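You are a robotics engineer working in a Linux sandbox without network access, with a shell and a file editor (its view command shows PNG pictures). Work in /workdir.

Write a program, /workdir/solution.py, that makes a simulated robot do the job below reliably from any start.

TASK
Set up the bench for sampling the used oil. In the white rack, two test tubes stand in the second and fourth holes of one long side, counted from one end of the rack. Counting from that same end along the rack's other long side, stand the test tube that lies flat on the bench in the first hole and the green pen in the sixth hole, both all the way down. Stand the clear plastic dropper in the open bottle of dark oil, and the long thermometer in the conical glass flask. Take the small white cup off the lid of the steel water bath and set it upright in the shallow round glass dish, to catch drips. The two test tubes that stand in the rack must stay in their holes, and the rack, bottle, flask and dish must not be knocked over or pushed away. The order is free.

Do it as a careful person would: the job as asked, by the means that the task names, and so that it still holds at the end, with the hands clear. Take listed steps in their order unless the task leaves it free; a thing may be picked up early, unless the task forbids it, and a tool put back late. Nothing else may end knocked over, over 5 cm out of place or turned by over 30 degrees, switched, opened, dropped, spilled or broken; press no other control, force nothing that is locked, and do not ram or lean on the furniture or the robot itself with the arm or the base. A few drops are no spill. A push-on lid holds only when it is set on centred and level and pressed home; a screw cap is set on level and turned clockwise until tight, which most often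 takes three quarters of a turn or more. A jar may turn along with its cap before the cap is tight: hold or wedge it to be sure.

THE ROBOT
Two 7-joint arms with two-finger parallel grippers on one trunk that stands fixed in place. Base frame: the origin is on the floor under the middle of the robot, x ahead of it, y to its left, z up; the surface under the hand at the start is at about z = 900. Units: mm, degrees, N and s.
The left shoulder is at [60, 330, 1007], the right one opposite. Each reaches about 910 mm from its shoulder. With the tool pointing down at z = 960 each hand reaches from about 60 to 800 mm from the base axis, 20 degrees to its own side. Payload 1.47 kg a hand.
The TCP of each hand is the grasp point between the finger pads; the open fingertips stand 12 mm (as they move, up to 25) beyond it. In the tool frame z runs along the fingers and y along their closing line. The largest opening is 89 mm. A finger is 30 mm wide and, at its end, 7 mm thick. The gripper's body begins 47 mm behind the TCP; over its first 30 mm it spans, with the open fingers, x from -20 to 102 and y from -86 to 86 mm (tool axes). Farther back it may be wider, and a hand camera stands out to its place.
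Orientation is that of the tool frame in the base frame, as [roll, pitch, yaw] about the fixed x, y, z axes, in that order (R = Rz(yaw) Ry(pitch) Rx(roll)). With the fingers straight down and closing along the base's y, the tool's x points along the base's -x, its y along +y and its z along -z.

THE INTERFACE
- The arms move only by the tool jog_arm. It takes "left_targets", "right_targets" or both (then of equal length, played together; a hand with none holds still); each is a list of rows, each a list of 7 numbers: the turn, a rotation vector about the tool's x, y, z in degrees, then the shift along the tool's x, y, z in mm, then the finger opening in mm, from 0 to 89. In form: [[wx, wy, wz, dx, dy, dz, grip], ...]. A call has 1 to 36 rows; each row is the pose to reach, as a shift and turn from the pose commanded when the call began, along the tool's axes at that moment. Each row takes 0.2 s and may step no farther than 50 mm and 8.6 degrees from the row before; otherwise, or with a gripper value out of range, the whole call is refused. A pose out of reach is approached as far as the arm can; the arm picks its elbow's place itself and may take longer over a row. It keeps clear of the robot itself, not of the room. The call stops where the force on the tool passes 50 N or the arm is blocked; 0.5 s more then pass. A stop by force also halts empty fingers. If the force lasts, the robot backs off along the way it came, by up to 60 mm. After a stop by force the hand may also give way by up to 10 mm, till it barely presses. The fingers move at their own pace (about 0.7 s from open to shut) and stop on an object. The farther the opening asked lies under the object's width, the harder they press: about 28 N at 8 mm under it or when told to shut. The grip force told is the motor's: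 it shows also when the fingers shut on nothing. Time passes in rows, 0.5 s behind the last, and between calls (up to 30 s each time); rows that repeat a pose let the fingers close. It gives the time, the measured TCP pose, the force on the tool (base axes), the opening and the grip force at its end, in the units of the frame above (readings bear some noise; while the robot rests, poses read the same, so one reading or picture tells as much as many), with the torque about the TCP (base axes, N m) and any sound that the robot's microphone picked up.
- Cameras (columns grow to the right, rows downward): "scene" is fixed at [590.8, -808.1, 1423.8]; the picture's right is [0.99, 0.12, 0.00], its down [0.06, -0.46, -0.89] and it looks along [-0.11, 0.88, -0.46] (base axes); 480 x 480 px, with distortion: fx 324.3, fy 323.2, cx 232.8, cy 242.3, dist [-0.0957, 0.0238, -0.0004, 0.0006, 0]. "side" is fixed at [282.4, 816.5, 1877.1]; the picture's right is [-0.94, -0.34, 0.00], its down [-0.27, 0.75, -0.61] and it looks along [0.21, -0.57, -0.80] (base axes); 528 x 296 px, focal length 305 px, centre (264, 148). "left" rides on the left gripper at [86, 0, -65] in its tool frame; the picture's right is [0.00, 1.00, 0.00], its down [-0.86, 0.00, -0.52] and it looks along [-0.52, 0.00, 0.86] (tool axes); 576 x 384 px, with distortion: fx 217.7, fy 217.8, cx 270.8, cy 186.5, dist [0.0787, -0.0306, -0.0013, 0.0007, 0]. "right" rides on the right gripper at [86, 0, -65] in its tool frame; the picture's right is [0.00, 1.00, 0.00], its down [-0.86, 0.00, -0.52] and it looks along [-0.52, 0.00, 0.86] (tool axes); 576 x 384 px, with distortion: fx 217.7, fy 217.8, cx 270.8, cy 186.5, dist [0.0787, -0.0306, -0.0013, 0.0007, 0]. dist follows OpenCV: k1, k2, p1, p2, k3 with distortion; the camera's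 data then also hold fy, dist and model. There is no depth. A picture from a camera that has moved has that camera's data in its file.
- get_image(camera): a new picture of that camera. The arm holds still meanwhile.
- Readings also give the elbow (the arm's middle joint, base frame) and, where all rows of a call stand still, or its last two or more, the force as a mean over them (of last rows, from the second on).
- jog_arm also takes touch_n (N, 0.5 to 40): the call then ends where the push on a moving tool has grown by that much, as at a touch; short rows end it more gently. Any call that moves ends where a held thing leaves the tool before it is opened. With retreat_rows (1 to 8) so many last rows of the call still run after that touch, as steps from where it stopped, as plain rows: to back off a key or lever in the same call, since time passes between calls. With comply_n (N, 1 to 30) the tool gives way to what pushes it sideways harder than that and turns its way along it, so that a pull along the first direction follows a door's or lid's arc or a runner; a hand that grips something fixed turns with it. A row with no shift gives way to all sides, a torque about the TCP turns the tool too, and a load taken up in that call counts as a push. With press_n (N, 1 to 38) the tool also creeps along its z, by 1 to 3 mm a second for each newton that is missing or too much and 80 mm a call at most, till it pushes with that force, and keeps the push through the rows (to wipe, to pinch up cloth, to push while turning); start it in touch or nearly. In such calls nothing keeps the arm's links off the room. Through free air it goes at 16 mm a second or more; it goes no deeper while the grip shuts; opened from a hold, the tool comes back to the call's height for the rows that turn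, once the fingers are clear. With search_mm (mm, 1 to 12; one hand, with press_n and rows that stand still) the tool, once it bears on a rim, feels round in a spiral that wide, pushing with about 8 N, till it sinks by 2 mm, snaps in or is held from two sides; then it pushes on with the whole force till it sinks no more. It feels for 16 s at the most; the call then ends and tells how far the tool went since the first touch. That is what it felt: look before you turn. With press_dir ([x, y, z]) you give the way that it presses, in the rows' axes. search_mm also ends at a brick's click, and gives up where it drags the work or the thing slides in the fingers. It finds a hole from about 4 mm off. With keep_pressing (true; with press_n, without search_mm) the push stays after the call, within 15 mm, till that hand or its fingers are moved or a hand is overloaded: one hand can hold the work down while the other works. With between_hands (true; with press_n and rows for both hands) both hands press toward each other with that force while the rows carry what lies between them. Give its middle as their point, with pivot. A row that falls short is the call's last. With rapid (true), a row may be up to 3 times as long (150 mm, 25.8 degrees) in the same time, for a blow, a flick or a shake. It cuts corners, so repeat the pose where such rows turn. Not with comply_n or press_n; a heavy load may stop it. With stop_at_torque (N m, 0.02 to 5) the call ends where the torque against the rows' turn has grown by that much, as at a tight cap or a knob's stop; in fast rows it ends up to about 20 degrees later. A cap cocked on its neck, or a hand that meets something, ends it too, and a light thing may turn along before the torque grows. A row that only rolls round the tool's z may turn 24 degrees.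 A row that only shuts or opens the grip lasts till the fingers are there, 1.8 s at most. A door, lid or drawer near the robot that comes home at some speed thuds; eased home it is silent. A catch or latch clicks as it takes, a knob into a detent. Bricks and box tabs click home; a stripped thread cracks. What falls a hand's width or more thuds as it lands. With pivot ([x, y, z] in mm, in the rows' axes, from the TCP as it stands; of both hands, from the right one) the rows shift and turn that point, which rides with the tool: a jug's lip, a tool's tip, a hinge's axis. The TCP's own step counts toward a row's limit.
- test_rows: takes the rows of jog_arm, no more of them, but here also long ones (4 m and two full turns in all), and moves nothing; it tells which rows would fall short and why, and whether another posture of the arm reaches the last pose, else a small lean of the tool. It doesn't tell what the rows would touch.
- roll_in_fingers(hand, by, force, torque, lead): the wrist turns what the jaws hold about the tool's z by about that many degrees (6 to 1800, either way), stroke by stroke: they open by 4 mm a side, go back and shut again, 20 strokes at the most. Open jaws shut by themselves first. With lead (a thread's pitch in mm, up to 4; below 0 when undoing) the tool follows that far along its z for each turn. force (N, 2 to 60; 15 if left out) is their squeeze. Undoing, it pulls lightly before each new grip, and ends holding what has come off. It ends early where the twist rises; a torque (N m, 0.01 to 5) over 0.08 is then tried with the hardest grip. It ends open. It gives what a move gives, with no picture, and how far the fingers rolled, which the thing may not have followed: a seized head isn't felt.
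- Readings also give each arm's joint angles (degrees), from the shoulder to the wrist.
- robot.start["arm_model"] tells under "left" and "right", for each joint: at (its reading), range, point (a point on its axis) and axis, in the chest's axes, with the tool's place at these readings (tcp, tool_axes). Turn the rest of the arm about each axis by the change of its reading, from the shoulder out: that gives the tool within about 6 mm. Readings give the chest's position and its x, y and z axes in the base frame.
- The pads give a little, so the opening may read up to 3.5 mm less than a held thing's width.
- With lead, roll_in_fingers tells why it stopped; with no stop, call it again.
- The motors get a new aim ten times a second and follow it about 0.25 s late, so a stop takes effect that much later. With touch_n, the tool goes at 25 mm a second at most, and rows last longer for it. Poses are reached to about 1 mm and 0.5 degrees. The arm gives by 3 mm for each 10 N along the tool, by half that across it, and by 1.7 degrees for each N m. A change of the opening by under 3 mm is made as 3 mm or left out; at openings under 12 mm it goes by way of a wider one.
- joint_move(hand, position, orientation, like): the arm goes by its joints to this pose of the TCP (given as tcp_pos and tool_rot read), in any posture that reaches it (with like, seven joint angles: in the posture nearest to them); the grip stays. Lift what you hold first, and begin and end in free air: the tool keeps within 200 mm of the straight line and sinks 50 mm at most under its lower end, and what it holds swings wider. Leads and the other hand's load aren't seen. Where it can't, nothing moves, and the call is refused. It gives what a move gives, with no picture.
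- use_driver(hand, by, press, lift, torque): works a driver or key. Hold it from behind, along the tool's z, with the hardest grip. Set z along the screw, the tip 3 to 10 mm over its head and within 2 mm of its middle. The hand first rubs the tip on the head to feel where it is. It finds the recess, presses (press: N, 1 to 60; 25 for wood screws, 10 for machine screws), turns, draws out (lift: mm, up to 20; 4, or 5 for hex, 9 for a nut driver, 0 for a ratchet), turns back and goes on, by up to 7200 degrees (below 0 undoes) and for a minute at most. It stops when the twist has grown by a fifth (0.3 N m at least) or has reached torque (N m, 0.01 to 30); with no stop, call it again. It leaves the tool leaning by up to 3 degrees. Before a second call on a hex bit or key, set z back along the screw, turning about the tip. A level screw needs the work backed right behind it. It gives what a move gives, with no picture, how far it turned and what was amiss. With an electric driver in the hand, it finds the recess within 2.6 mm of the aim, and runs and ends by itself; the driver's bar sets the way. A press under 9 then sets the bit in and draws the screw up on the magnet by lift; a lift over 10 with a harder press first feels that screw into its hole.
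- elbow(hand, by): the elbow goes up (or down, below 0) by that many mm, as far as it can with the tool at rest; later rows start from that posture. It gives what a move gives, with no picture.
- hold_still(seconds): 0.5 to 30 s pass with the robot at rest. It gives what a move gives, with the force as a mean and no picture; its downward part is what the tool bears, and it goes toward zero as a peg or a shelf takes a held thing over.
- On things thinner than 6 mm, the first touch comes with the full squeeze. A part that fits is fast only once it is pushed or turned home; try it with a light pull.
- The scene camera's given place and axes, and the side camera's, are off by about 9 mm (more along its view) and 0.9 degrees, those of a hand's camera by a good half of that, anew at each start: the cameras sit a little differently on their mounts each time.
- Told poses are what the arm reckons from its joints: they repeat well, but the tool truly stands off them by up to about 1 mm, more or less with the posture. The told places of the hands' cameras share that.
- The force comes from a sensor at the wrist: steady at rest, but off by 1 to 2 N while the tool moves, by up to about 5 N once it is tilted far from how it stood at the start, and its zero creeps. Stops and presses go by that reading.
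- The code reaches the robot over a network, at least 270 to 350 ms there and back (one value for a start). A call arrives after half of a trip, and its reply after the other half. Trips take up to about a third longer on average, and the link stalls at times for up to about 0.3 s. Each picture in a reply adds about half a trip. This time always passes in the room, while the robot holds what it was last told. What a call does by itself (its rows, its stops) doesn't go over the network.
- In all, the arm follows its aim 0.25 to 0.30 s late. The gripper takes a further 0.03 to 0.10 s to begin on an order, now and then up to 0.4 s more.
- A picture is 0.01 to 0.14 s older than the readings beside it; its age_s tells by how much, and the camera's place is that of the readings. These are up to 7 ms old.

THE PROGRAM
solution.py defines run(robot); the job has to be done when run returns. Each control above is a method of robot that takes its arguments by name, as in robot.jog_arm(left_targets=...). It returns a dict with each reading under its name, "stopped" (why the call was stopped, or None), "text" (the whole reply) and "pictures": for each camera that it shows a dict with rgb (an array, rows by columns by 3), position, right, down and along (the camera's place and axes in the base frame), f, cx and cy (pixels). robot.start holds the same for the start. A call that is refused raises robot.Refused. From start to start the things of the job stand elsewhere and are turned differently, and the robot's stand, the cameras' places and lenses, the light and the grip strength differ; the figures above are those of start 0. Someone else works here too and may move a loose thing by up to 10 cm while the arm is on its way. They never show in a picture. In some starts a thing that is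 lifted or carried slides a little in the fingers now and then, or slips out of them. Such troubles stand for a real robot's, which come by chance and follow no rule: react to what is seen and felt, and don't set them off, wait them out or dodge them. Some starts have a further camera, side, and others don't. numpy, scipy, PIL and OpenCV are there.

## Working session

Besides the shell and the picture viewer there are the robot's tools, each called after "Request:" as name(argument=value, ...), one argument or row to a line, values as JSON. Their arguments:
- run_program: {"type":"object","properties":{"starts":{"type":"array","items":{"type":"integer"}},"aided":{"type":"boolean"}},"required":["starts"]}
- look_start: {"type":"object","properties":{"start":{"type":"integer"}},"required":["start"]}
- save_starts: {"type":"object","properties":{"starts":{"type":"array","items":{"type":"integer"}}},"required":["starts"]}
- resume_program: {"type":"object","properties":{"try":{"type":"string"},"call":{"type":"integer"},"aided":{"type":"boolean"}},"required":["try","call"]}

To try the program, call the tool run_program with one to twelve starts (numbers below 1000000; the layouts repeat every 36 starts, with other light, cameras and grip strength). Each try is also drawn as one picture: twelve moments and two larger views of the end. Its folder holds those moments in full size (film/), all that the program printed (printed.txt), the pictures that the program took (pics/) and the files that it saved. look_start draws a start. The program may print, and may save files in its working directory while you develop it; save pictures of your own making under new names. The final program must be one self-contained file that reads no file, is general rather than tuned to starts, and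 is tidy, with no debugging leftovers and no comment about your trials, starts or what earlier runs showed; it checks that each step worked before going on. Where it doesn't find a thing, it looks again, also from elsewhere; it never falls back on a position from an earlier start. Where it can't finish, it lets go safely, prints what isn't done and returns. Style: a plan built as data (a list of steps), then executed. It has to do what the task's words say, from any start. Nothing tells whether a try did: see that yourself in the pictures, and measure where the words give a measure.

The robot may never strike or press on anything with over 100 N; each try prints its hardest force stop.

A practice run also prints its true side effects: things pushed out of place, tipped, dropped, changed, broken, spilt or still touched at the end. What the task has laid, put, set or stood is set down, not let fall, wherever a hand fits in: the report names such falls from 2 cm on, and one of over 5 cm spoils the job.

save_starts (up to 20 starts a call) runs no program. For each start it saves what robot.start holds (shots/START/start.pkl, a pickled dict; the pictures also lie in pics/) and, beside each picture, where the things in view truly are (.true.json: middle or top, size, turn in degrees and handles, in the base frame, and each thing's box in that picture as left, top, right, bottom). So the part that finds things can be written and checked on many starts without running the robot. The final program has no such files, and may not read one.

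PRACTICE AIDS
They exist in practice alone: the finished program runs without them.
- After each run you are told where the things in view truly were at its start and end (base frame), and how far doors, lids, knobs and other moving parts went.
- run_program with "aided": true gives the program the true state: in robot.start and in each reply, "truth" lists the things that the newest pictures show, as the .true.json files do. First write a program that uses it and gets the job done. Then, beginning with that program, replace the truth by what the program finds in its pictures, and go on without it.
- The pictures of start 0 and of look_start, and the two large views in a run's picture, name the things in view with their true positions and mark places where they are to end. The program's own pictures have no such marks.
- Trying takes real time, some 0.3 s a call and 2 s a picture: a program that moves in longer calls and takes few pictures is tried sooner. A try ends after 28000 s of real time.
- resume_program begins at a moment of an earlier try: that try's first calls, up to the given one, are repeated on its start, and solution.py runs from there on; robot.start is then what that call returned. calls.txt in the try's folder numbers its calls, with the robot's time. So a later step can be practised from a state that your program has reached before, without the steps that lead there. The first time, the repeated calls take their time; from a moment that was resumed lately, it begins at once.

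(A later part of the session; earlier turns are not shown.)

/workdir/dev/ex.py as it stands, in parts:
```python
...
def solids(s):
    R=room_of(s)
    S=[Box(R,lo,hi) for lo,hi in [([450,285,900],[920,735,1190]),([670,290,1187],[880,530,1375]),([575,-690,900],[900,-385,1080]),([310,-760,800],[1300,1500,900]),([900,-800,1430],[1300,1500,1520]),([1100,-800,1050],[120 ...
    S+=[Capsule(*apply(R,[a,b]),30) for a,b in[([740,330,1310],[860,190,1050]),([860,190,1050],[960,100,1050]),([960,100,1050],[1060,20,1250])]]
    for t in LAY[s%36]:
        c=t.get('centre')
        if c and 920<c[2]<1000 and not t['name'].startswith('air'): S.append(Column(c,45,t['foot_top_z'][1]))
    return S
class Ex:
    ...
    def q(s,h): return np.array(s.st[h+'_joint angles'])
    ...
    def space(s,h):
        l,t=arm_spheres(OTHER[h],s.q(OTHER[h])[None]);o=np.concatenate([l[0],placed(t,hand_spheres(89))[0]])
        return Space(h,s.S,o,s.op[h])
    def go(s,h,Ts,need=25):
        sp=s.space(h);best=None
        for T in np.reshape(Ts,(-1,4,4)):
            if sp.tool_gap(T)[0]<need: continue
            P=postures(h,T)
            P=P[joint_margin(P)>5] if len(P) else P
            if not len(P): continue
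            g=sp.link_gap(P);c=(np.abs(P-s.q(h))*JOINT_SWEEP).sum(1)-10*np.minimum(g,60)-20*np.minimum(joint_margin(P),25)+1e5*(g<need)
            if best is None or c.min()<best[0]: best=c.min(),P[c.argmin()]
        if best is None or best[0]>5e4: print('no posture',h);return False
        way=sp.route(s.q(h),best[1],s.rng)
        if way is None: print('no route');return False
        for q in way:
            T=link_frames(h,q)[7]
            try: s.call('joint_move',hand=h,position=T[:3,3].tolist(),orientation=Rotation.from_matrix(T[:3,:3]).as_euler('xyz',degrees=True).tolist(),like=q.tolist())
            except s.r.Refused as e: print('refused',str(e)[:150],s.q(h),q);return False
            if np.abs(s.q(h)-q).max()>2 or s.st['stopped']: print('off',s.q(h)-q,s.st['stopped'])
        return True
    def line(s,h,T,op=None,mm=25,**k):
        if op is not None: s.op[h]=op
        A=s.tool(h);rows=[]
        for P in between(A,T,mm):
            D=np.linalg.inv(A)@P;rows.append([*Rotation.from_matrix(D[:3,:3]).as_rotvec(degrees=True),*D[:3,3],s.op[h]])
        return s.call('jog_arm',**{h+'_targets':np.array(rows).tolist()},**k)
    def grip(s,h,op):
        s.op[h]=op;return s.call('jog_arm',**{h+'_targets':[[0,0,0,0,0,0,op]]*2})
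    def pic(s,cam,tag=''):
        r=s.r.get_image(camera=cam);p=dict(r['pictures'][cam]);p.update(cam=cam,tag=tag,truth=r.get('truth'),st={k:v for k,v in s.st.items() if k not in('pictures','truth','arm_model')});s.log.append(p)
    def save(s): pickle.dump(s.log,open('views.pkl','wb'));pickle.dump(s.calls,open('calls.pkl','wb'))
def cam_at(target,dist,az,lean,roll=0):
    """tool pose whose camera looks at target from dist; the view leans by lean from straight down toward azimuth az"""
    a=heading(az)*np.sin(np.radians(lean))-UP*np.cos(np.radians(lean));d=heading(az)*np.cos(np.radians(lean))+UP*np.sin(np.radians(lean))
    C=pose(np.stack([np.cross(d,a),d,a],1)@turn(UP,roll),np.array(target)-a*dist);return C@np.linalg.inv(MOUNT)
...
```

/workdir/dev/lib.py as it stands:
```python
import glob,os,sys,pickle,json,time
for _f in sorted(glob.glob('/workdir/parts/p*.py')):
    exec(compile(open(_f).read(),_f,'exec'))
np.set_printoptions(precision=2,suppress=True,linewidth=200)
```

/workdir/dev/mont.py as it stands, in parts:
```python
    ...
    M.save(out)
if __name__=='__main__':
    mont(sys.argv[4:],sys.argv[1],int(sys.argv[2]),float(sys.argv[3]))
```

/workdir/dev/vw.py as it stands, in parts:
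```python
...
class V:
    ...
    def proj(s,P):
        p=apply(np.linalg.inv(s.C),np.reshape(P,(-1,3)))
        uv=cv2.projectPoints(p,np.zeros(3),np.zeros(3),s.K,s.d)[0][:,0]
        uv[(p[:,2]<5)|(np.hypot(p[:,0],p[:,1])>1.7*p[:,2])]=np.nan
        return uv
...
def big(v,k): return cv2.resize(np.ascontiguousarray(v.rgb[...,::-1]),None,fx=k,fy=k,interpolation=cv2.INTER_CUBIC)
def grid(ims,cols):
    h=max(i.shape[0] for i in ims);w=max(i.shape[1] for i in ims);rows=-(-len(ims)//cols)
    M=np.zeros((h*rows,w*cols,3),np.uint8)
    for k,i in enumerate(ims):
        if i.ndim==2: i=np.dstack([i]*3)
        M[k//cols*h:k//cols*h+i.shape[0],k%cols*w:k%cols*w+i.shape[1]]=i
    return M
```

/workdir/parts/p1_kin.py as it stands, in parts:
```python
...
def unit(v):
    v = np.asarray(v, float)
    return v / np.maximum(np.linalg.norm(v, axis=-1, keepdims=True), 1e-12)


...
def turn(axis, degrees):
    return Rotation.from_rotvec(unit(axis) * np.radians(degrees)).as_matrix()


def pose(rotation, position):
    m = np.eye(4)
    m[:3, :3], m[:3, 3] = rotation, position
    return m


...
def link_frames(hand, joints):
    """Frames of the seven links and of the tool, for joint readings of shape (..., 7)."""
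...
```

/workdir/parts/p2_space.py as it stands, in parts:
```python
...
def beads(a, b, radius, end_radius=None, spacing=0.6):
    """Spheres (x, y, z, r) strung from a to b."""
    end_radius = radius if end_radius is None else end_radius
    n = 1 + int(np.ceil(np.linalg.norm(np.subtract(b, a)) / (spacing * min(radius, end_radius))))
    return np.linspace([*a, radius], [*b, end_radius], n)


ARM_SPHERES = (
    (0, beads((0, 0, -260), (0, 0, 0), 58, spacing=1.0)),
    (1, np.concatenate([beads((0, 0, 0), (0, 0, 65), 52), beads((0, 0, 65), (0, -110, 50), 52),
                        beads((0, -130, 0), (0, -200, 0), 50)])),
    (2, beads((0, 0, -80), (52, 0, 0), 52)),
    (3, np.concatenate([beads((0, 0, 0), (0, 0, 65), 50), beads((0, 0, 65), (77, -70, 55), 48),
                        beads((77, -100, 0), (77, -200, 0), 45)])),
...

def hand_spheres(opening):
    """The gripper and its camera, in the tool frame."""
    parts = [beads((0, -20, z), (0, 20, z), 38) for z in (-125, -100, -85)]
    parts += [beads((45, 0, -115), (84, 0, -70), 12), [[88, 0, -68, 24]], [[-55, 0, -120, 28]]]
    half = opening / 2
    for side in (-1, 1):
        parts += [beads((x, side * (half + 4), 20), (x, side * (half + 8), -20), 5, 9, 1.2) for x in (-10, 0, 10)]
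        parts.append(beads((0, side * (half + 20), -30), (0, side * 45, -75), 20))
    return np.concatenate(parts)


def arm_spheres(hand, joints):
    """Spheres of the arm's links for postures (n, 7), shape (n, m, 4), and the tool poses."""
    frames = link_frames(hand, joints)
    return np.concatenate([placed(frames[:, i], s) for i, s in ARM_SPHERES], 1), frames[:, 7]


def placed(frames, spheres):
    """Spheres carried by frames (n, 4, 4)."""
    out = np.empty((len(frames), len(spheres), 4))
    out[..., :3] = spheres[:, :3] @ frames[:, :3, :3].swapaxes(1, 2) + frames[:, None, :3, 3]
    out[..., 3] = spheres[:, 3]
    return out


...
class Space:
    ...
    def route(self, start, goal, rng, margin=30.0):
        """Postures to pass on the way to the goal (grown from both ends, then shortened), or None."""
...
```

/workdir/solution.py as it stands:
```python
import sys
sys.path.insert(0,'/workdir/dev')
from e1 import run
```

```bash
cd /workdir/dev; cat > sh.py <<'E'
from vw import *
def show(run,idx,cols=3,k=1,out='a.png'):
    L=pickle.load(open(glob.glob(f'/workdir/runs/{run}_*/views.pkl')[0],'rb'));ims=[]
    for i in idx:
        im=big(V(L[i]),k);cv2.putText(im,f"{i} {L[i]['tag']}",(3,14),0,.5,(0,0,255));ims.append(im)
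    cv2.imwrite(out,grid(ims,cols))
if __name__=='__main__': show(sys.argv[1],eval(sys.argv[2]),int(sys.argv[3]),float(sys.argv[4]),sys.argv[5] if len(sys.argv)>5 else 'a.png')
E
python3 -c "
from vw import *
L=pickle.load(open('../runs/004_start0/views.pkl','rb'));print([(i,p['tag']) for i,p in enumerate(L)])
C=pickle.load(open('../runs/004_start0/calls.pkl','rb'));t=0;prev=None
for n,k,r in C:
    if n=='joint_move':
        h=k['hand'];q=np.array(r[h+'_joint angles']);p=np.array(prev[h+'_joint angles'])
        if np.abs(q-k['like']).max()>8: print(p,np.array(k['like']),q,r['time']-t,r['text'][:0],k['position'])
    t=r['time'];prev=r
"; python3 sh.py 004 "range(3,15)" 3 1
```

```text
[(0, 'op89'), (1, 'op60'), (2, 'op30'), (3, 'op12'), (4, 'op0'), (5, 'dropper 260 0'), (6, 'dropper 190 20'), (7, 'dropper 220 -45'), (8, 'pen 260 0'), (9, 'pen 190 20'), (10, 'tube 260 0'), (11, 'tube 190 20'), (12, 'rack 260 0'), (13, 'rack 220 -45'), (14, 'bottle 260 0'), (15, 'bottle 190 20'), (16, 'bottle 220 -45'), (17, 'flask 220 -45'), (18, 'hand -90 80'), (19, 'hand -90 45'), (20, 'hand -45 80'), (21, 'hand closed'), (22, ''), (23, ''), (24, 'cup 250 -45'), (25, 'dish 300 0'), (26, 'dish 250 -45')]
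[ 10.3  36.   63.9 106.  -96.6 126.8  98.1] [-53.14  64.89 131.26  98.9  -82.49 105.71  54.  ] [-61.   56.4 126.7  99.3 -73.4  95.8  51.9] 2.5999999999999943  [572.4725065905014, -225.99999999999994, 1193.755240551739]
[  86.8  -52.6  -16.6  123.2  -36.1   64.  -151.1] [ 78.15 -86.84 -45.17  70.9  -41.31  82.35 -42.  ] [-50.2  24.7 -34.3  67.6  89.3 111.5 -94. ] 5.5  [452.8637262976056, 752.6286591539467, 1275.942787479195]
```

View /workdir/dev/a.png

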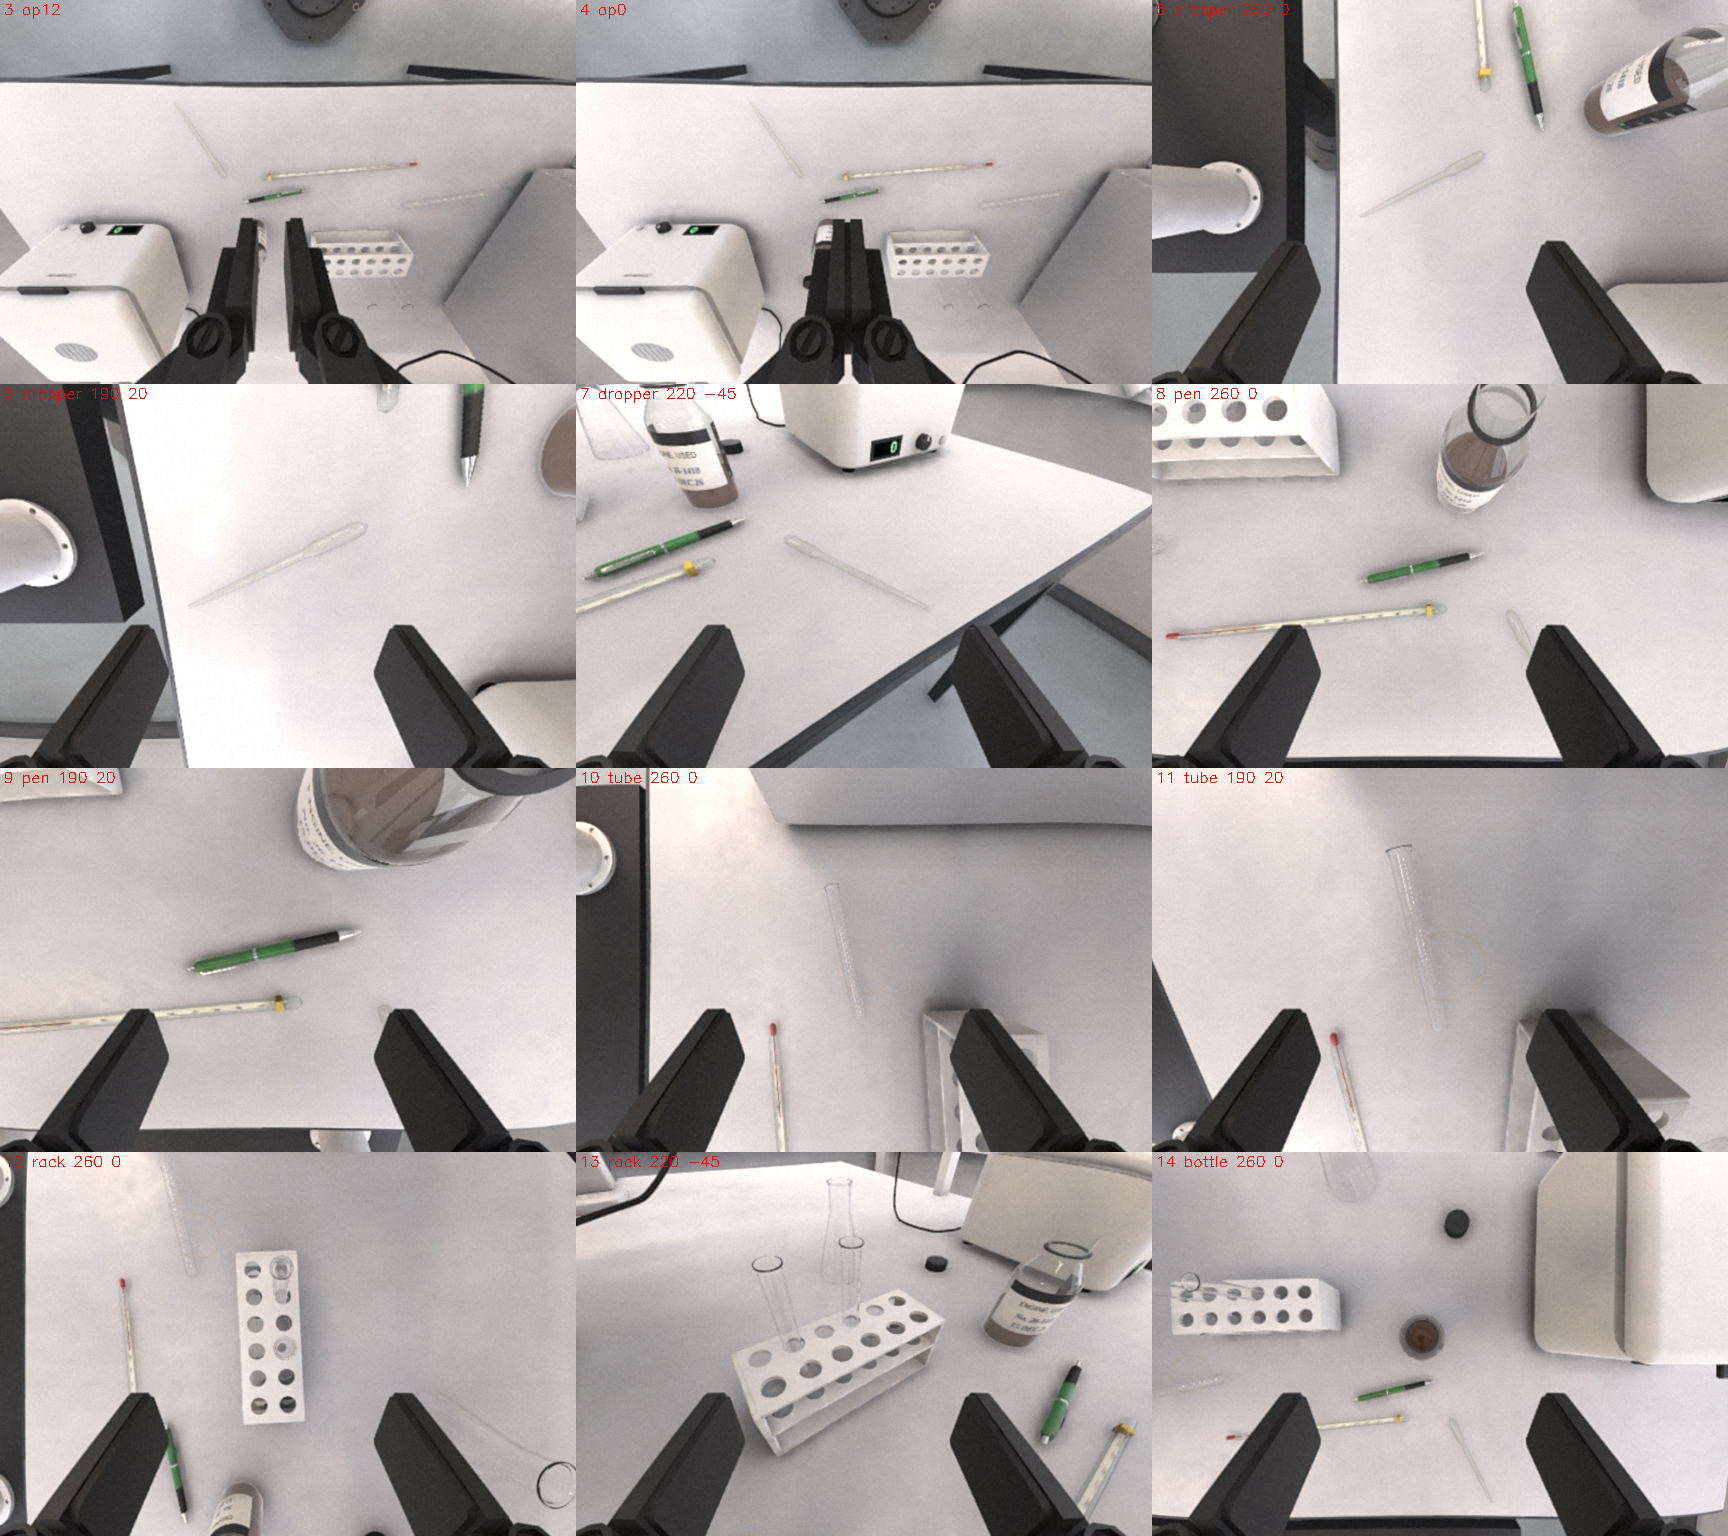

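```bash
cd /workdir/dev; cat > t5.py <<'E'
from ex import *
L=pickle.load(open('../runs/004_start0/views.pkl','rb'));ims=[]
def overlay(im,v,S,k,col):
    m=np.zeros(im.shape[:2],np.uint8)
    for x in S:
        d=unit(x[:3]-v.C[:3,3]);a=unit(np.cross(d,[.3,.2,1]));b=np.cross(d,a);t=np.linspace(0,6.283,24)[:,None]
        uv=(v.proj(x[:3]+x[3]*(a*np.cos(t)+b*np.sin(t)))+.5)*k-.5
        if np.isfinite(uv).all(): cv2.fillConvexPoly(m,uv.round().astype(np.int32),255)
    cv2.drawContours(im,cv2.findContours(m,cv2.RETR_LIST,cv2.CHAIN_APPROX_NONE)[0],-1,col,1)
for i in (18,19,20,22):
    p=L[i];v=V(p);k=1.5 if i!=22 else 1.2;im=big(v,k)
    for h in(HANDS if i==22 else['right']):
      l,t=arm_spheres(h,np.array(p['st'][h+'_joint angles'])[None]);overlay(im,v,l[0],k,(0,0,255));overlay(im,v,placed(t,hand_spheres(p['st'][h+'_gripper_width']))[0],k,(0,255,0))
    ims.append(im)
cv2.imwrite('a.png',grid(ims,2))
E
python3 t5.py; python3 sh.py 004 "[17,24,25,26]" 2 1.2 b.png
```

```text
(no output)
```

View /workdir/dev/a.png

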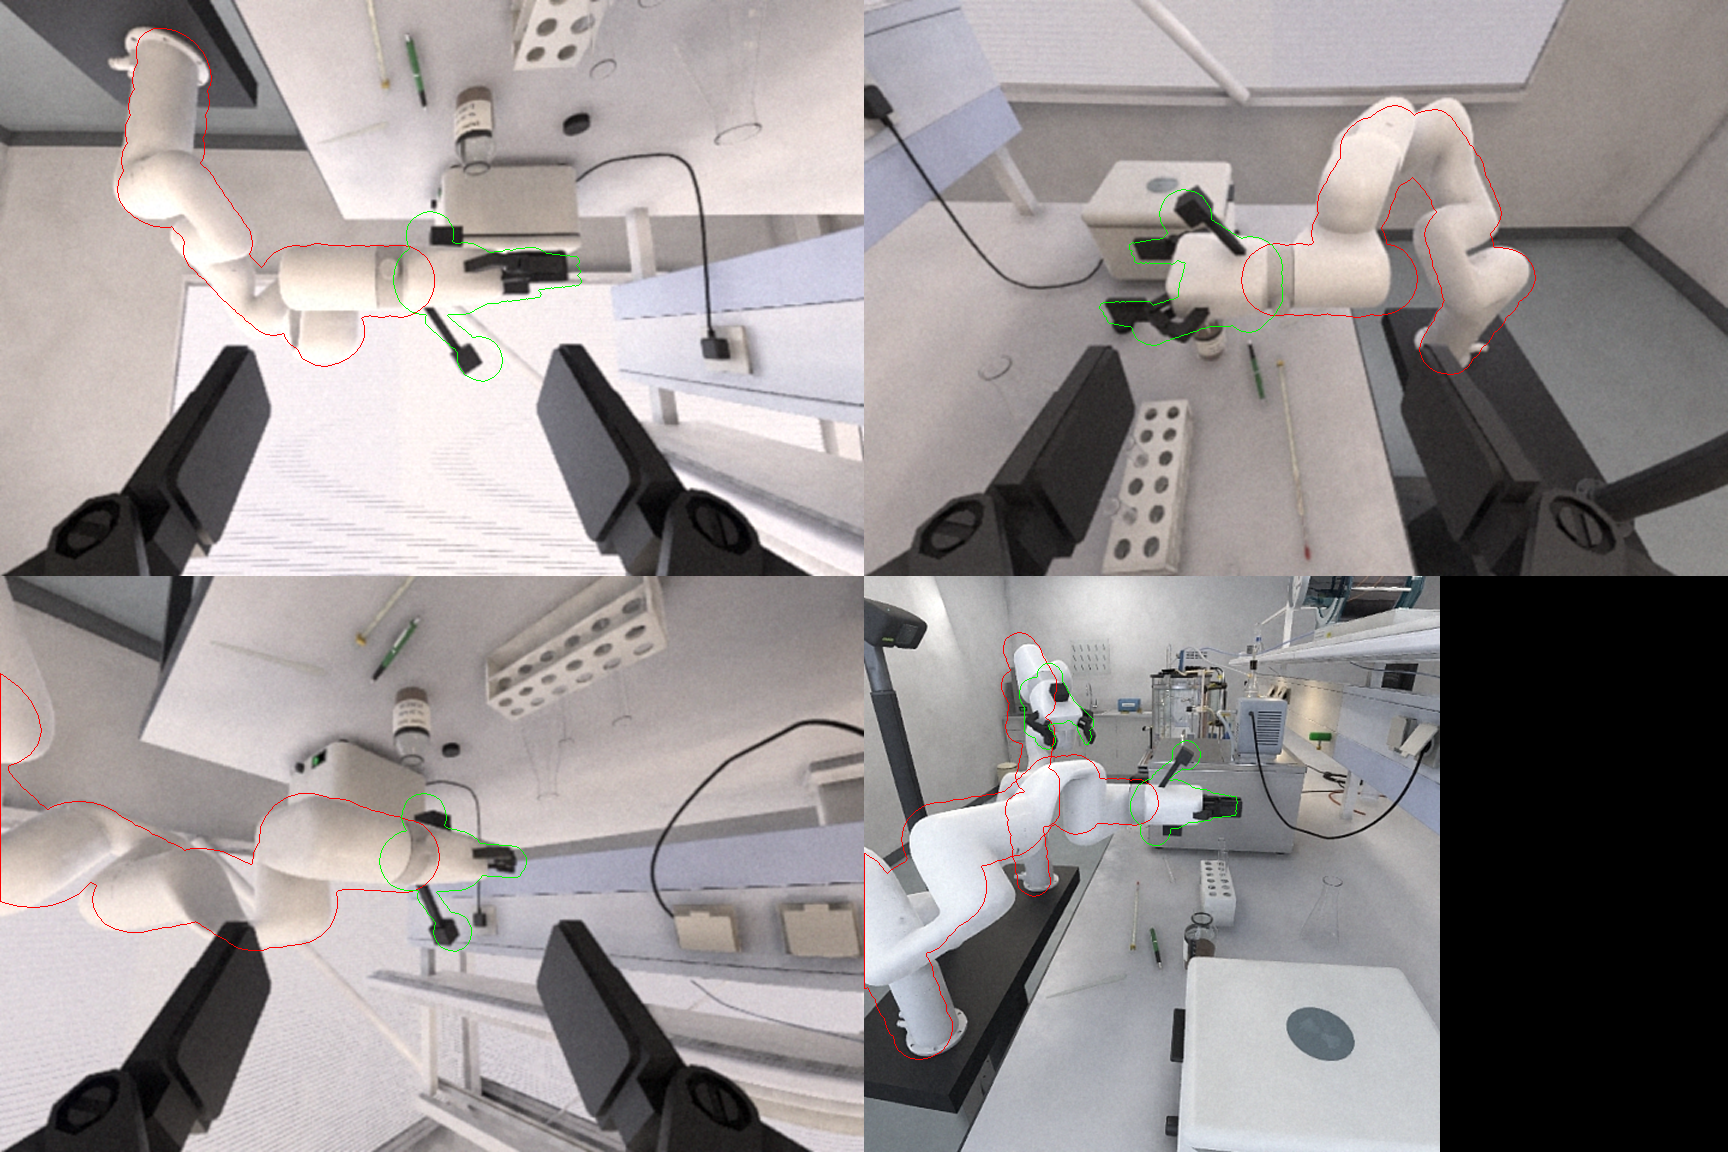

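View /workdir/dev/b.png

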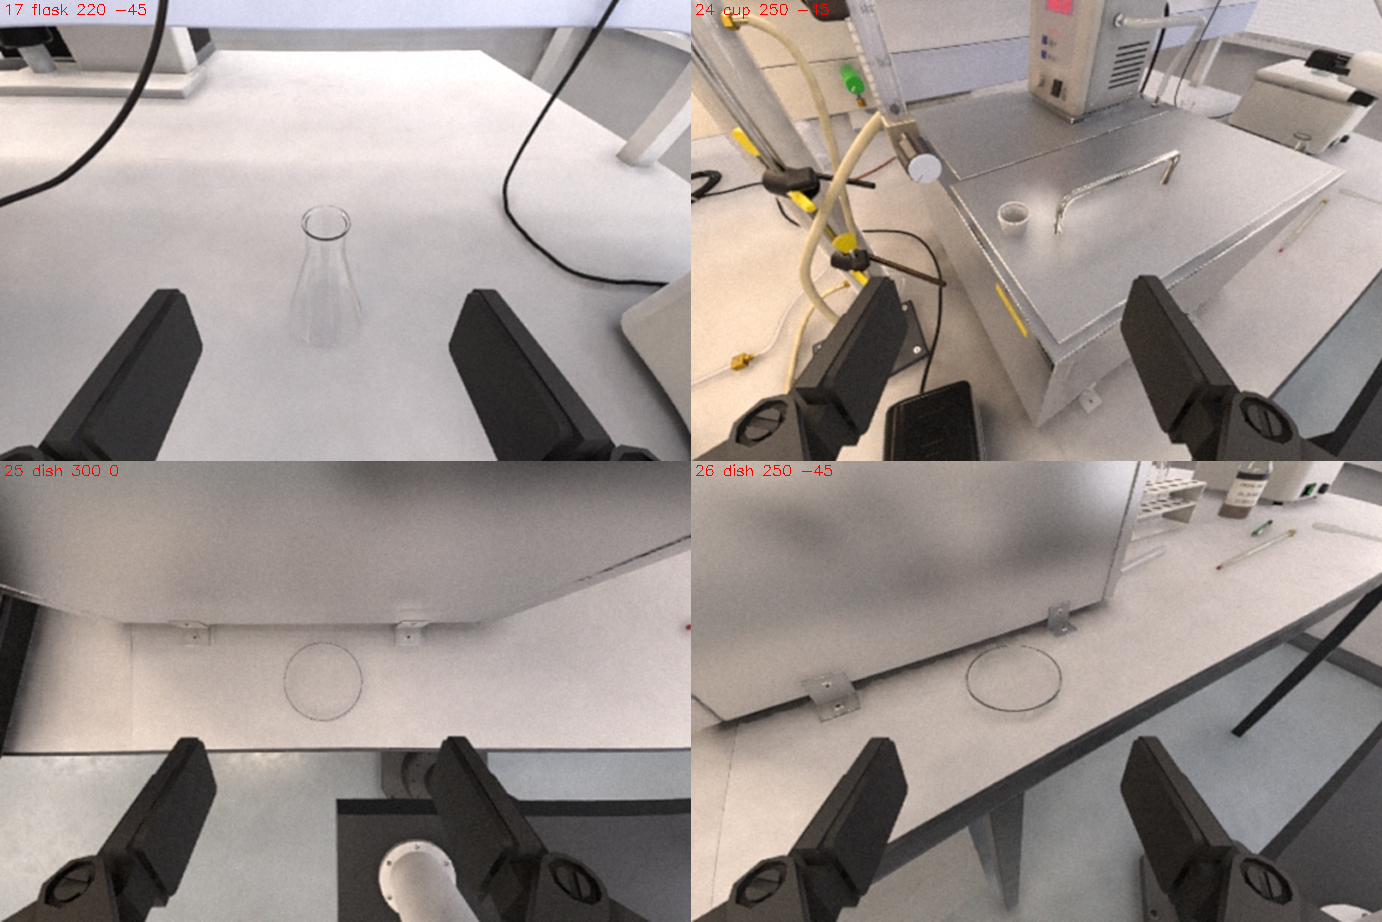

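```bash
cd /workdir; python3 - <<'E'
s=open('parts/p2_space.py').read()
s=s.replace("beads((0, 0, 0), (0, 0, 65), 50), beads((0, 0, 65), (77, -70, 55), 48),","beads((0, 0, 0), (0, 0, -65), 50), beads((0, 0, -65), (77, -70, -55), 48),")
open('parts/p2_space.py','w').write(s)
E
cd dev; cat > t5.py <<'E'
from ex import *
L=pickle.load(open('../runs/004_start0/views.pkl','rb'));ims=[]
def overlay(im,v,S,k,col):
    m=np.zeros(im.shape[:2],np.uint8)
    for x in S:
        d=unit(x[:3]-v.C[:3,3]);a=unit(np.cross(d,[.3,.2,1]));b=np.cross(d,a);t=np.linspace(0,6.283,24)[:,None]
        uv=(v.proj(x[:3]+x[3]*(a*np.cos(t)+b*np.sin(t)))+.5)*k-.5
        if np.isfinite(uv).all(): cv2.fillConvexPoly(m,uv.round().astype(np.int32),255)
    cv2.drawContours(im,cv2.findContours(m,cv2.RETR_LIST,cv2.CHAIN_APPROX_NONE)[0],-1,col,1)
def arms(v,st,k):
    im=big(v,k)
    for h in HANDS:
      l,t=arm_spheres(h,np.array(st[h+'_joint angles'])[None]);overlay(im,v,l[0],k,(0,0,255));overlay(im,v,placed(t,hand_spheres(st[h+'_gripper_width']))[0],k,(0,255,0))
    return im
if __name__=='__main__':
  ims.append(arms(V(L[22]),L[22]['st'],1.1))
  for s,c in((12,'scene'),(15,'scene'),(13,'scene'),(28,'scene'),(34,'scene')):
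    d=pickle.load(open(f'../shots/{s}/start.pkl','rb'));ims.append(arms(V(d['pictures'][c]),d,1.1))
  cv2.imwrite('a.png',grid(ims,3))
E
python3 t5.py
```

```text
(no output)
```

View /workdir/dev/a.png

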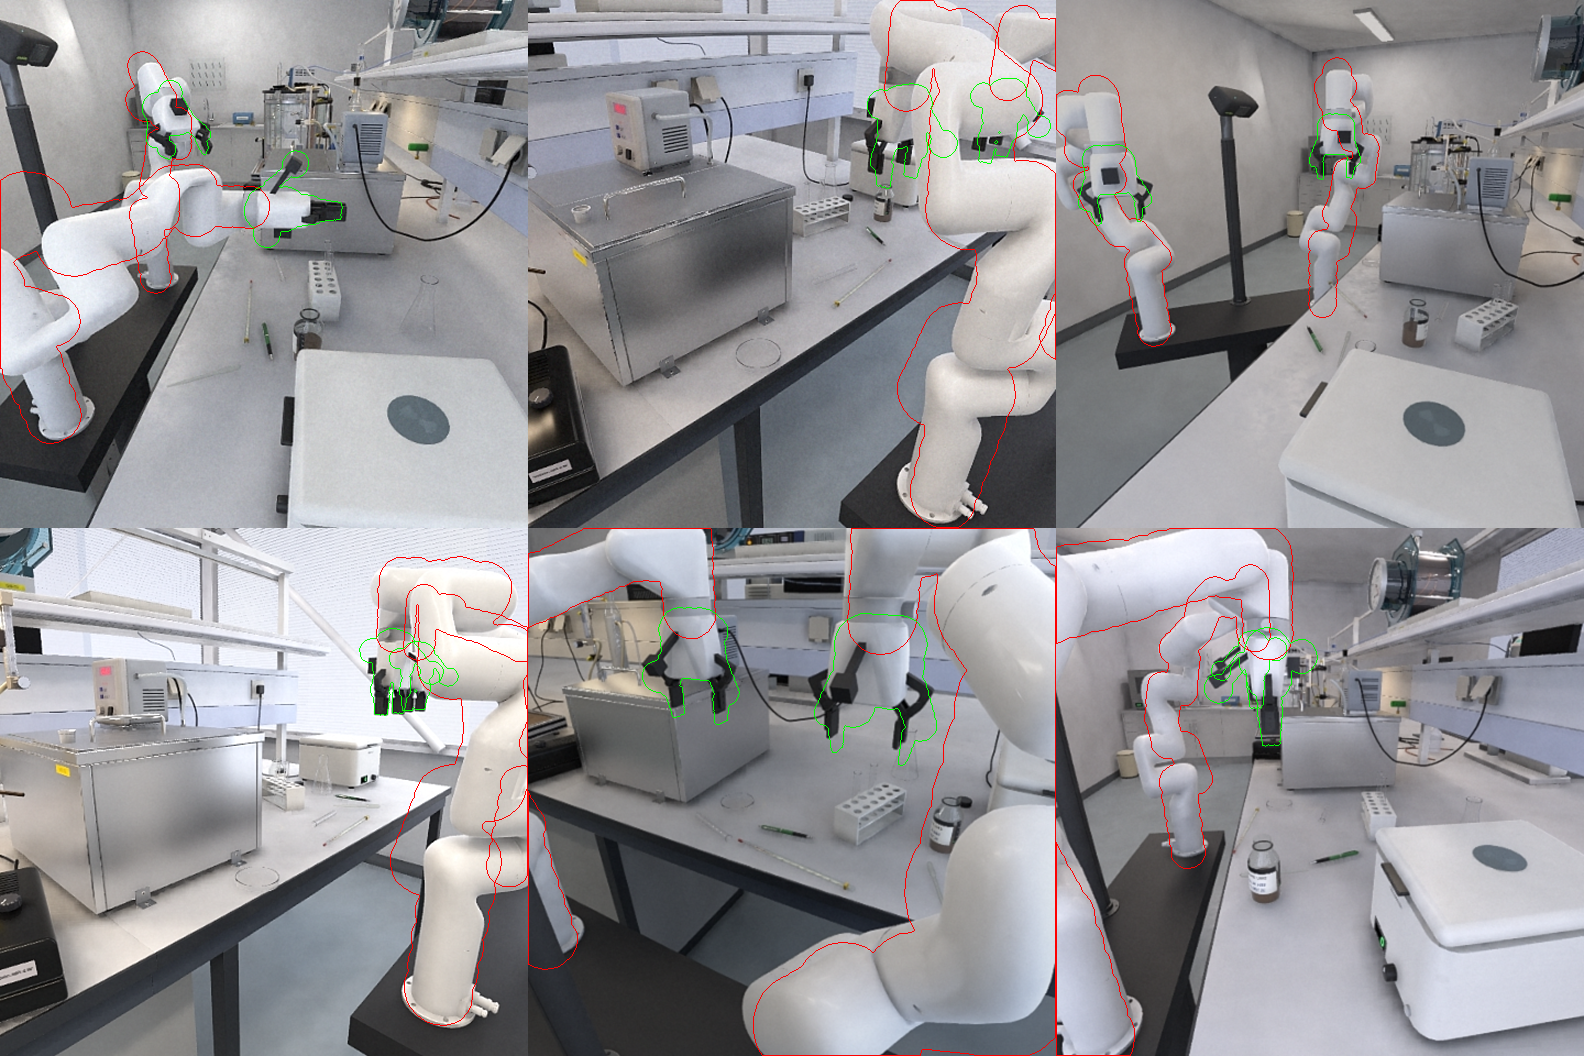

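```bash
cd /workdir; python3 - <<'E'
s=open('parts/p2_space.py').read()
s=s.replace("beads((0, 0, 0), (0, 0, -65), 50), beads((0, 0, -65), (77, -70, -55), 48),","beads((0, 0, 0), (0, 0, 85), 50), beads((0, 0, 85), (77, -70, 75), 48),")
s=s.replace("""    frames = link_frames(hand, joints)
    return np.concatenate([placed(frames[:, i], s) for i, s in ARM_SPHERES], 1), frames[:, 7]
""","""    frames = link_frames(hand, joints)
    return np.concatenate([placed(frames[:, i], s) for i, s in LINK_SPHERES[hand]], 1), frames[:, 7]
""")
s=s.replace("""

def hand_spheres(opening):""","""LINK_SPHERES = {'right': ARM_SPHERES,
                'left': tuple((i, s * ([1, 1, -1, 1] if i % 2 else [1, -1, 1, 1])) for i, s in ARM_SPHERES)}


def hand_spheres(opening):""")
open('parts/p2_space.py','w').write(s)
s=open('dev/ex.py').read()
s=s.replace("        way=sp.route(s.q(h),best[1],s.rng)\n","        return s.goq(h,best[1])\n    def goq(s,h,q):\n        way=s.space(h).route(s.q(h),np.array(q,float),s.rng)\n")
s=s.replace("([600,740,900],[1000,1000,1500])","([535,725,900],[1000,1000,1600])")
open('dev/ex.py','w').write(s)
E
cat > dev/e2.py <<'E'
from ex import *
import warnings;warnings.simplefilter('ignore')
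def run(robot):
  s=0;e=Ex(robot,s)
  down=np.diag([-1.,1,-1])
  try:
    c=[653,7,975]
    for h in('right','left'):
        e.go(OTHER[h],pose(down@turn(UP,90),[200,450 if h=='right' else -450,1350]))
        for dist,lean,azs in((250,0,(0,20)),(230,0,(90,70,-90)),(240,-40,(180,)),(260,-30,(135,120)),(260,-30,(-135,-120)),(230,25,(0,20,-20))):
            if e.go(h,[cam_at(c,dist,az,lean) for az in azs]): e.pic(h,f'rack {dist} {lean}')
    for dist,lean,azs in((280,-50,(180,)),(280,-50,(-135,)),(300,-60,(140,)),(330,-80,(180,)),(260,-20,(180,-150,150))):
        if e.go('left',[cam_at([570,685,1198],dist,az,lean) for az in azs]): e.pic('left',f'cup {dist} {lean}')
    if e.go('left',[cam_at([60,-330,1350],560,90+d,-90,r) for r in(90,-90) for d in(-20,-25)]):
        for q in([-20,0,0,45,0,45,0],[-110,0,0,45,0,45,0],[-20,0,0,90,0,0,0]):
            e.goq('right',q);e.pic('left',f'arm {q}')
    e.grip('right',30)
    T=pose(np.array([[0,0,1],[0,-1,0],[1,0,0.]]),[650,-130,1200])
    e.go('right',T)
    if e.go('left',[cam_at(T[:3,3]-[110,0,0],260,90,-90,r) for r in(0,180,90,-90)]):
        e.pic('left','hand side');e.line('right',pose(T[:3,:3]@turn(UP,90),T[:3,3]));e.pic('left','hand top')
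  finally: e.save()
E
sed -i 's/e1/e2/' solution.py
```

```text
(no output)
```

Request:
run_program(
  starts=[0],
)

```text
start 0: the program ran to its end; ended at 83 s after 37 calls; force stops 0; side effects: none; picture: runs/005_start0/film.png
truly, at the start (base frame, mm): pen middle [522.0, -181.0, 905.0], turned -77.0 degrees; rk top [641.0, -69.0, 904.0], turned -87.0 degrees; dropper middle [408.0, -309.0, 907.0], turned -153.0 degrees; used engine oil bottle middle [613.0, -226.0, 966.0], turned -131.0 degrees; lab thermometer middle [463.0, -59.0, 905.0], turned -84.0 degrees; conical flask middle [877.0, -109.0, 972.0], turned 174.0 degrees; test tube middle [529.0, 165.0, 908.0], turned 103.0 degrees; rk top [633.0, 81.0, 904.0], turned -87.0 degrees; small white cup middle [570.0, 685.0, 1198.0], turned -90.0 degrees; petri dish middle [392.0, 487.0, 907.0], turned -115.0 degrees; test tube middle [664.0, 56.0, 979.0], turned 147.0 degrees; test tube middle [667.0, -4.0, 979.0], turned 147.0 degrees
truly, at the end (base frame, mm): pen middle [522.0, -181.0, 905.0], turned -77.0 degrees; rk top [641.0, -69.0, 904.0], turned -87.0 degrees; dropper middle [408.0, -309.0, 907.0], turned -153.0 degrees; used engine oil bottle middle [613.0, -226.0, 966.0], turned -131.0 degrees; lab thermometer middle [463.0, -59.0, 905.0], turned -84.0 degrees; conical flask middle [877.0, -109.0, 972.0], turned 174.0 degrees; test tube middle [529.0, 165.0, 908.0], turned 103.0 degrees; rk top [633.0, 81.0, 904.0], turned -87.0 degrees; small white cup middle [570.0, 685.0, 1198.0], turned -90.0 degrees; petri dish middle [392.0, 487.0, 907.0], turned -115.0 degrees; test tube middle [664.0, 56.0, 979.0], turned 147.0 degrees; test tube middle [667.0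, -4.0, 979.0], turned 147.0 degrees; test tube rack middle [653.0, 7.0, 937.0], turned -87.0 degrees; lid middle [800.0, -283.0, 908.0], turned -90.0 degrees; warming bath cord middle [892.0, 167.0, 1148.0]; warming bath return hose middle [673.0, 380.0, 1283.0]
truly, parts that move: warming bath switch turns from -10 (shut) to 10 (open) degrees: 10 at the start, 10 to 10 on the way, 10 at the end; warming bath temperature knob turns from 0 (shut) to 270 (open) degrees: 98 at the start, 98 to 98 on the way, 98 at the end; rotameter valve turns from 0 (shut) to 270 (open) degrees: 0 at the start, 0 to 0 on the way, 0 at the end; upper boss thumb screw turns from 0 (shut) to 180 (open) degrees: -0 at the start, -0 to -0 on the way, -0 at the end; upper boss wing screw turns from 0 (shut) to 180 (open) degrees: 0 at the start, 0 to 0 on the way, 0 at the end; centre boss thumb screw turns from 0 (shut) to 180 (open) degrees: -0 at the start, -0 to -0 on the way, -0 at the end; air pump knob turns from 0 (shut) to 270 (open) degrees: 0 at the start, 0 to 0 on the way, 0 at the end; lower boss thumb screw turns from 0 (shut) to 180 (open) degrees: -0 at the start, -0 to -0 on the way, -0 at the end
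off [-4.98  0.97  0.72  0.42  1.49 -0.98 -3.  ] None
no posture right
no posture right
no posture right
off [-0.93  2.68 -0.4   0.24  3.14 -2.33 -1.5 ] None
no posture right
no posture left
no posture left
off [-45.44   8.32  23.96   1.59  18.1  -19.79  -6.13] None
off [ 1.55 -2.75 -0.44  0.25 -1.47  2.61 -0.6 ] None
no posture left
no posture left
off [ -40.48 -120.9   120.91  -16.72    6.37 -109.6   -64.4 ] None
off [ -36.55 -118.39  121.27  -11.67  -17.08 -110.48  -44.2 ] None
refused it found no way there; nothing moved [ 22.4 -26.7 -17.7 124.2  86.6 -51.9 -86.2] [ 79.33 -66.72 -91.3   43.35  19.83  94.64 -74.  ]
off [-24.85  14.5    7.24   0.49  10.55  22.01   2.52] None
off [-3.29  7.36 -0.54 -0.37  5.72  7.33 -2.6 ] None
off [ 7.2  0.1 -7.3 -0.3  0.3  0.4 -0.3] None
off [ 53.1   0.3 -53.8  -0.3   1.4   0.3  -0.6] None
off [ 10.6   0.  -10.4   0.2  -1.   -0.5   1.2] None
```

```bash
cd /workdir/dev; cat > t6.py <<'E'
from ex import *
np.set_printoptions(precision=0)
for run in('004','005'):
  C=pickle.load(open(f'../runs/{run}_start0/calls.pkl','rb'));t=0;prev=pickle.load(open('../shots/0/start.pkl','rb'))
  for n,k,r in C:
    if n=='joint_move':
        h=k['hand'];q=np.array(r[h+'_joint angles']);p=np.array(prev[h+'_joint angles']);l=np.array(k['like'])
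        if np.abs(q-l).max()>4 or run=='005': print(h[0],p,l,q-l,round(r['time']-t,1),np.array(k['position']))
    t=r['time'];prev=r
E
python3 t6.py
```

```text
l [  33.  -12.    6.   70.    2.  122. -140.] [ 32. -32. -23.  66. -20. 142.  86.] [-5.  1.  1.  0.  1. -1. -3.] 6.1 [ 200.  450. 1350.]
r [ 10.  36.  64. 106. -97. 127.  98.] [-53.  65. 131.  99. -82. 106.  54.] [ -8.  -8.  -5.   0.   9. -10.  -2.] 2.6 [ 572. -226. 1194.]
l [-3. -2.  2. 81. 49. 97. 98.] [ 64.  -8. -58.  87.  69.  87. -82.] [-5.  1.  4. -0.  1.  1. -0.] 5.3 [ 500.   97. 1370.]
l [  87.  -53.  -17.  123.  -36.   64. -151.] [ 78. -87. -45.  71. -41.  82. -42.] [-128.  112.   11.   -3.  131.   29.  -52.] 5.5 [ 453.  753. 1276.]
l [  33.  -12.    6.   70.    2.  122. -140.] [ 32. -32. -23.  66. -20. 142.  86.] [-5.  1.  1.  0.  1. -1. -3.] 5.4 [ 200.  450. 1350.]
r [  74.  -27.  -29.   92.  -14.  111. -138.] [ 139.  -28.  -80.  128. -111.   70.  114.] [ 1. -2.  0.  0. -1.  2. -1.] 6.2 [ 531.    7. 1057.]
r [ 139.  -30.  -79.  128. -112.   72.  113.] [108. -50. -79. 127. -82.  16.  34.] [-1.  3. -0.  0.  3. -2. -2.] 3.4 [ 571.  -75. 1094.]
r [107. -47. -79. 128. -79.  13.  32.] [ 71. -41. -22.  61. -33. 153. -66.] [-1.  0. -0.  0.  0. -0. -1.] 4.7 [ 200. -450. 1350.]
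l [ 27. -31. -22.  66. -18. 141.  83.] [ 85. -33. -33. 101. -78. 109.  82.] [-45.   8.  24.   2.  18. -20.  -6.] 2.5 [ 482.  346. 1321.]
l [ 39. -24.  -9. 103. -60.  89.  76.] [ 133.  -28.  -76.  130. -111.   69.  114.] [ 2. -3. -0.  0. -1.  3. -1.] 3.0 [ 531.    7. 1057.]
l [ 135.  -31.  -76.  130. -112.   71.  113.] [ 87.  60. -73.  56.  -4.  83.  82.] [-1. -1.  2. -1. -1.  1.  1.] 4.0 [ 571.  -75. 1094.]
l [ 86.  60. -71.  55.  -6.  84.  83.] [  72.   14. -120.   77.   94.   97.  -62.] [-1.  0.  1. -0.  1.  1.  0.] 4.9 [ 558.  350. 1461.]
l [  71.   15. -119.   77.   94.   98.  -62.] [  45.   34. -136.  119.  103.   97.  -94.] [-0.  0.  0.  0.  0.  0.  0.] 2.8 [ 405.  685. 1283.]
l [  45.   34. -136.  119.  104.   97.  -94.] [  53.   79. -144.  141.  111.   83.  -26.] [ -40. -121.  121.  -17.    6. -110.  -64.] 4.9 [ 416.  600. 1258.]
l [ 13. -42. -24. 124. 117. -27. -91.] [  59.   92. -139.  136.  104.   59.  -42.] [ -37. -118.  121.  -12.  -17. -110.  -44.] 2.6 [ 454.  569. 1283.]
l [ 22. -27. -18. 124.  87. -52. -86.] [  17.  -60.  -40.  132.   86.   -1. -102.] [-25.  14.   7.   0.  11.  22.   3.] 3.8 [ 390.  658. 1307.]
l [  -8.  -45.  -32.  132.   97.   21. -100.] [  10.  -71.  -66.  142.   74.   32. -130.] [-3.  7. -1. -0.  6.  7. -3.] 1.8 [ 336.  685. 1198.]
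l [   7.  -64.  -67.  142.   80.   40. -133.] [ 22. -10. -67.  81.  28.  68. -50.] [-1.  1.  0. -0.  1.  1. -0.] 3.3 [ 477.  685. 1335.]
l [ 21. -10. -67.  80.  29.  69. -50.] [ 16. -29. -55.  94.  55.  59.  -6.] [-0.  0. -0. -0.  0.  0.  0.] 3.1 [ 442.  634. 1433.]
l [ 16. -29. -55.  94.  55.  59.  -6.] [ 25. -70.  -7. 143.  76.  64.  18.] [ 0.  0. -0. -0.  0.  0. -0.] 2.8 [ 218.  105. 1350.]
r [ 70. -40. -22.  62. -32. 153. -67.] [-20.   0.   0.  45.   0.  45.   0.] [ 7.  0. -7. -0.  0.  0. -0.] 3.3 [ 517. -496. 1673.]
r [-13.   0.  -7.  45.   0.  45.  -0.] [-110.    0.    0.   45.    0.   45.    0.] [ 53.   0. -54.  -0.   1.   0.  -1.] 3.4 [-106. -787. 1673.]
r [-57.   0. -54.  45.   1.  45.  -1.] [-20.   0.   0.  90.   0.   0.   0.] [ 11.   0. -10.   0.  -1.  -0.   1.] 2.8 [ 663. -550. 1454.]
r [-10.   0. -10.  90.   0.   0.  -0.] [ 11.  11.  27. 116.  50. -53. -42.] [ 1. -0. -2.  0.  0.  0.  0.] 3.1 [ 650. -130. 1200.]
l [ 25. -70.  -7. 143.  76.  64.  18.] [ 18. -22.   6. 134. 119.  42. -34.] [-1.  0.  0. -0. -0.  0.  0.] 2.4 [ 499.   31. 1200.]
```

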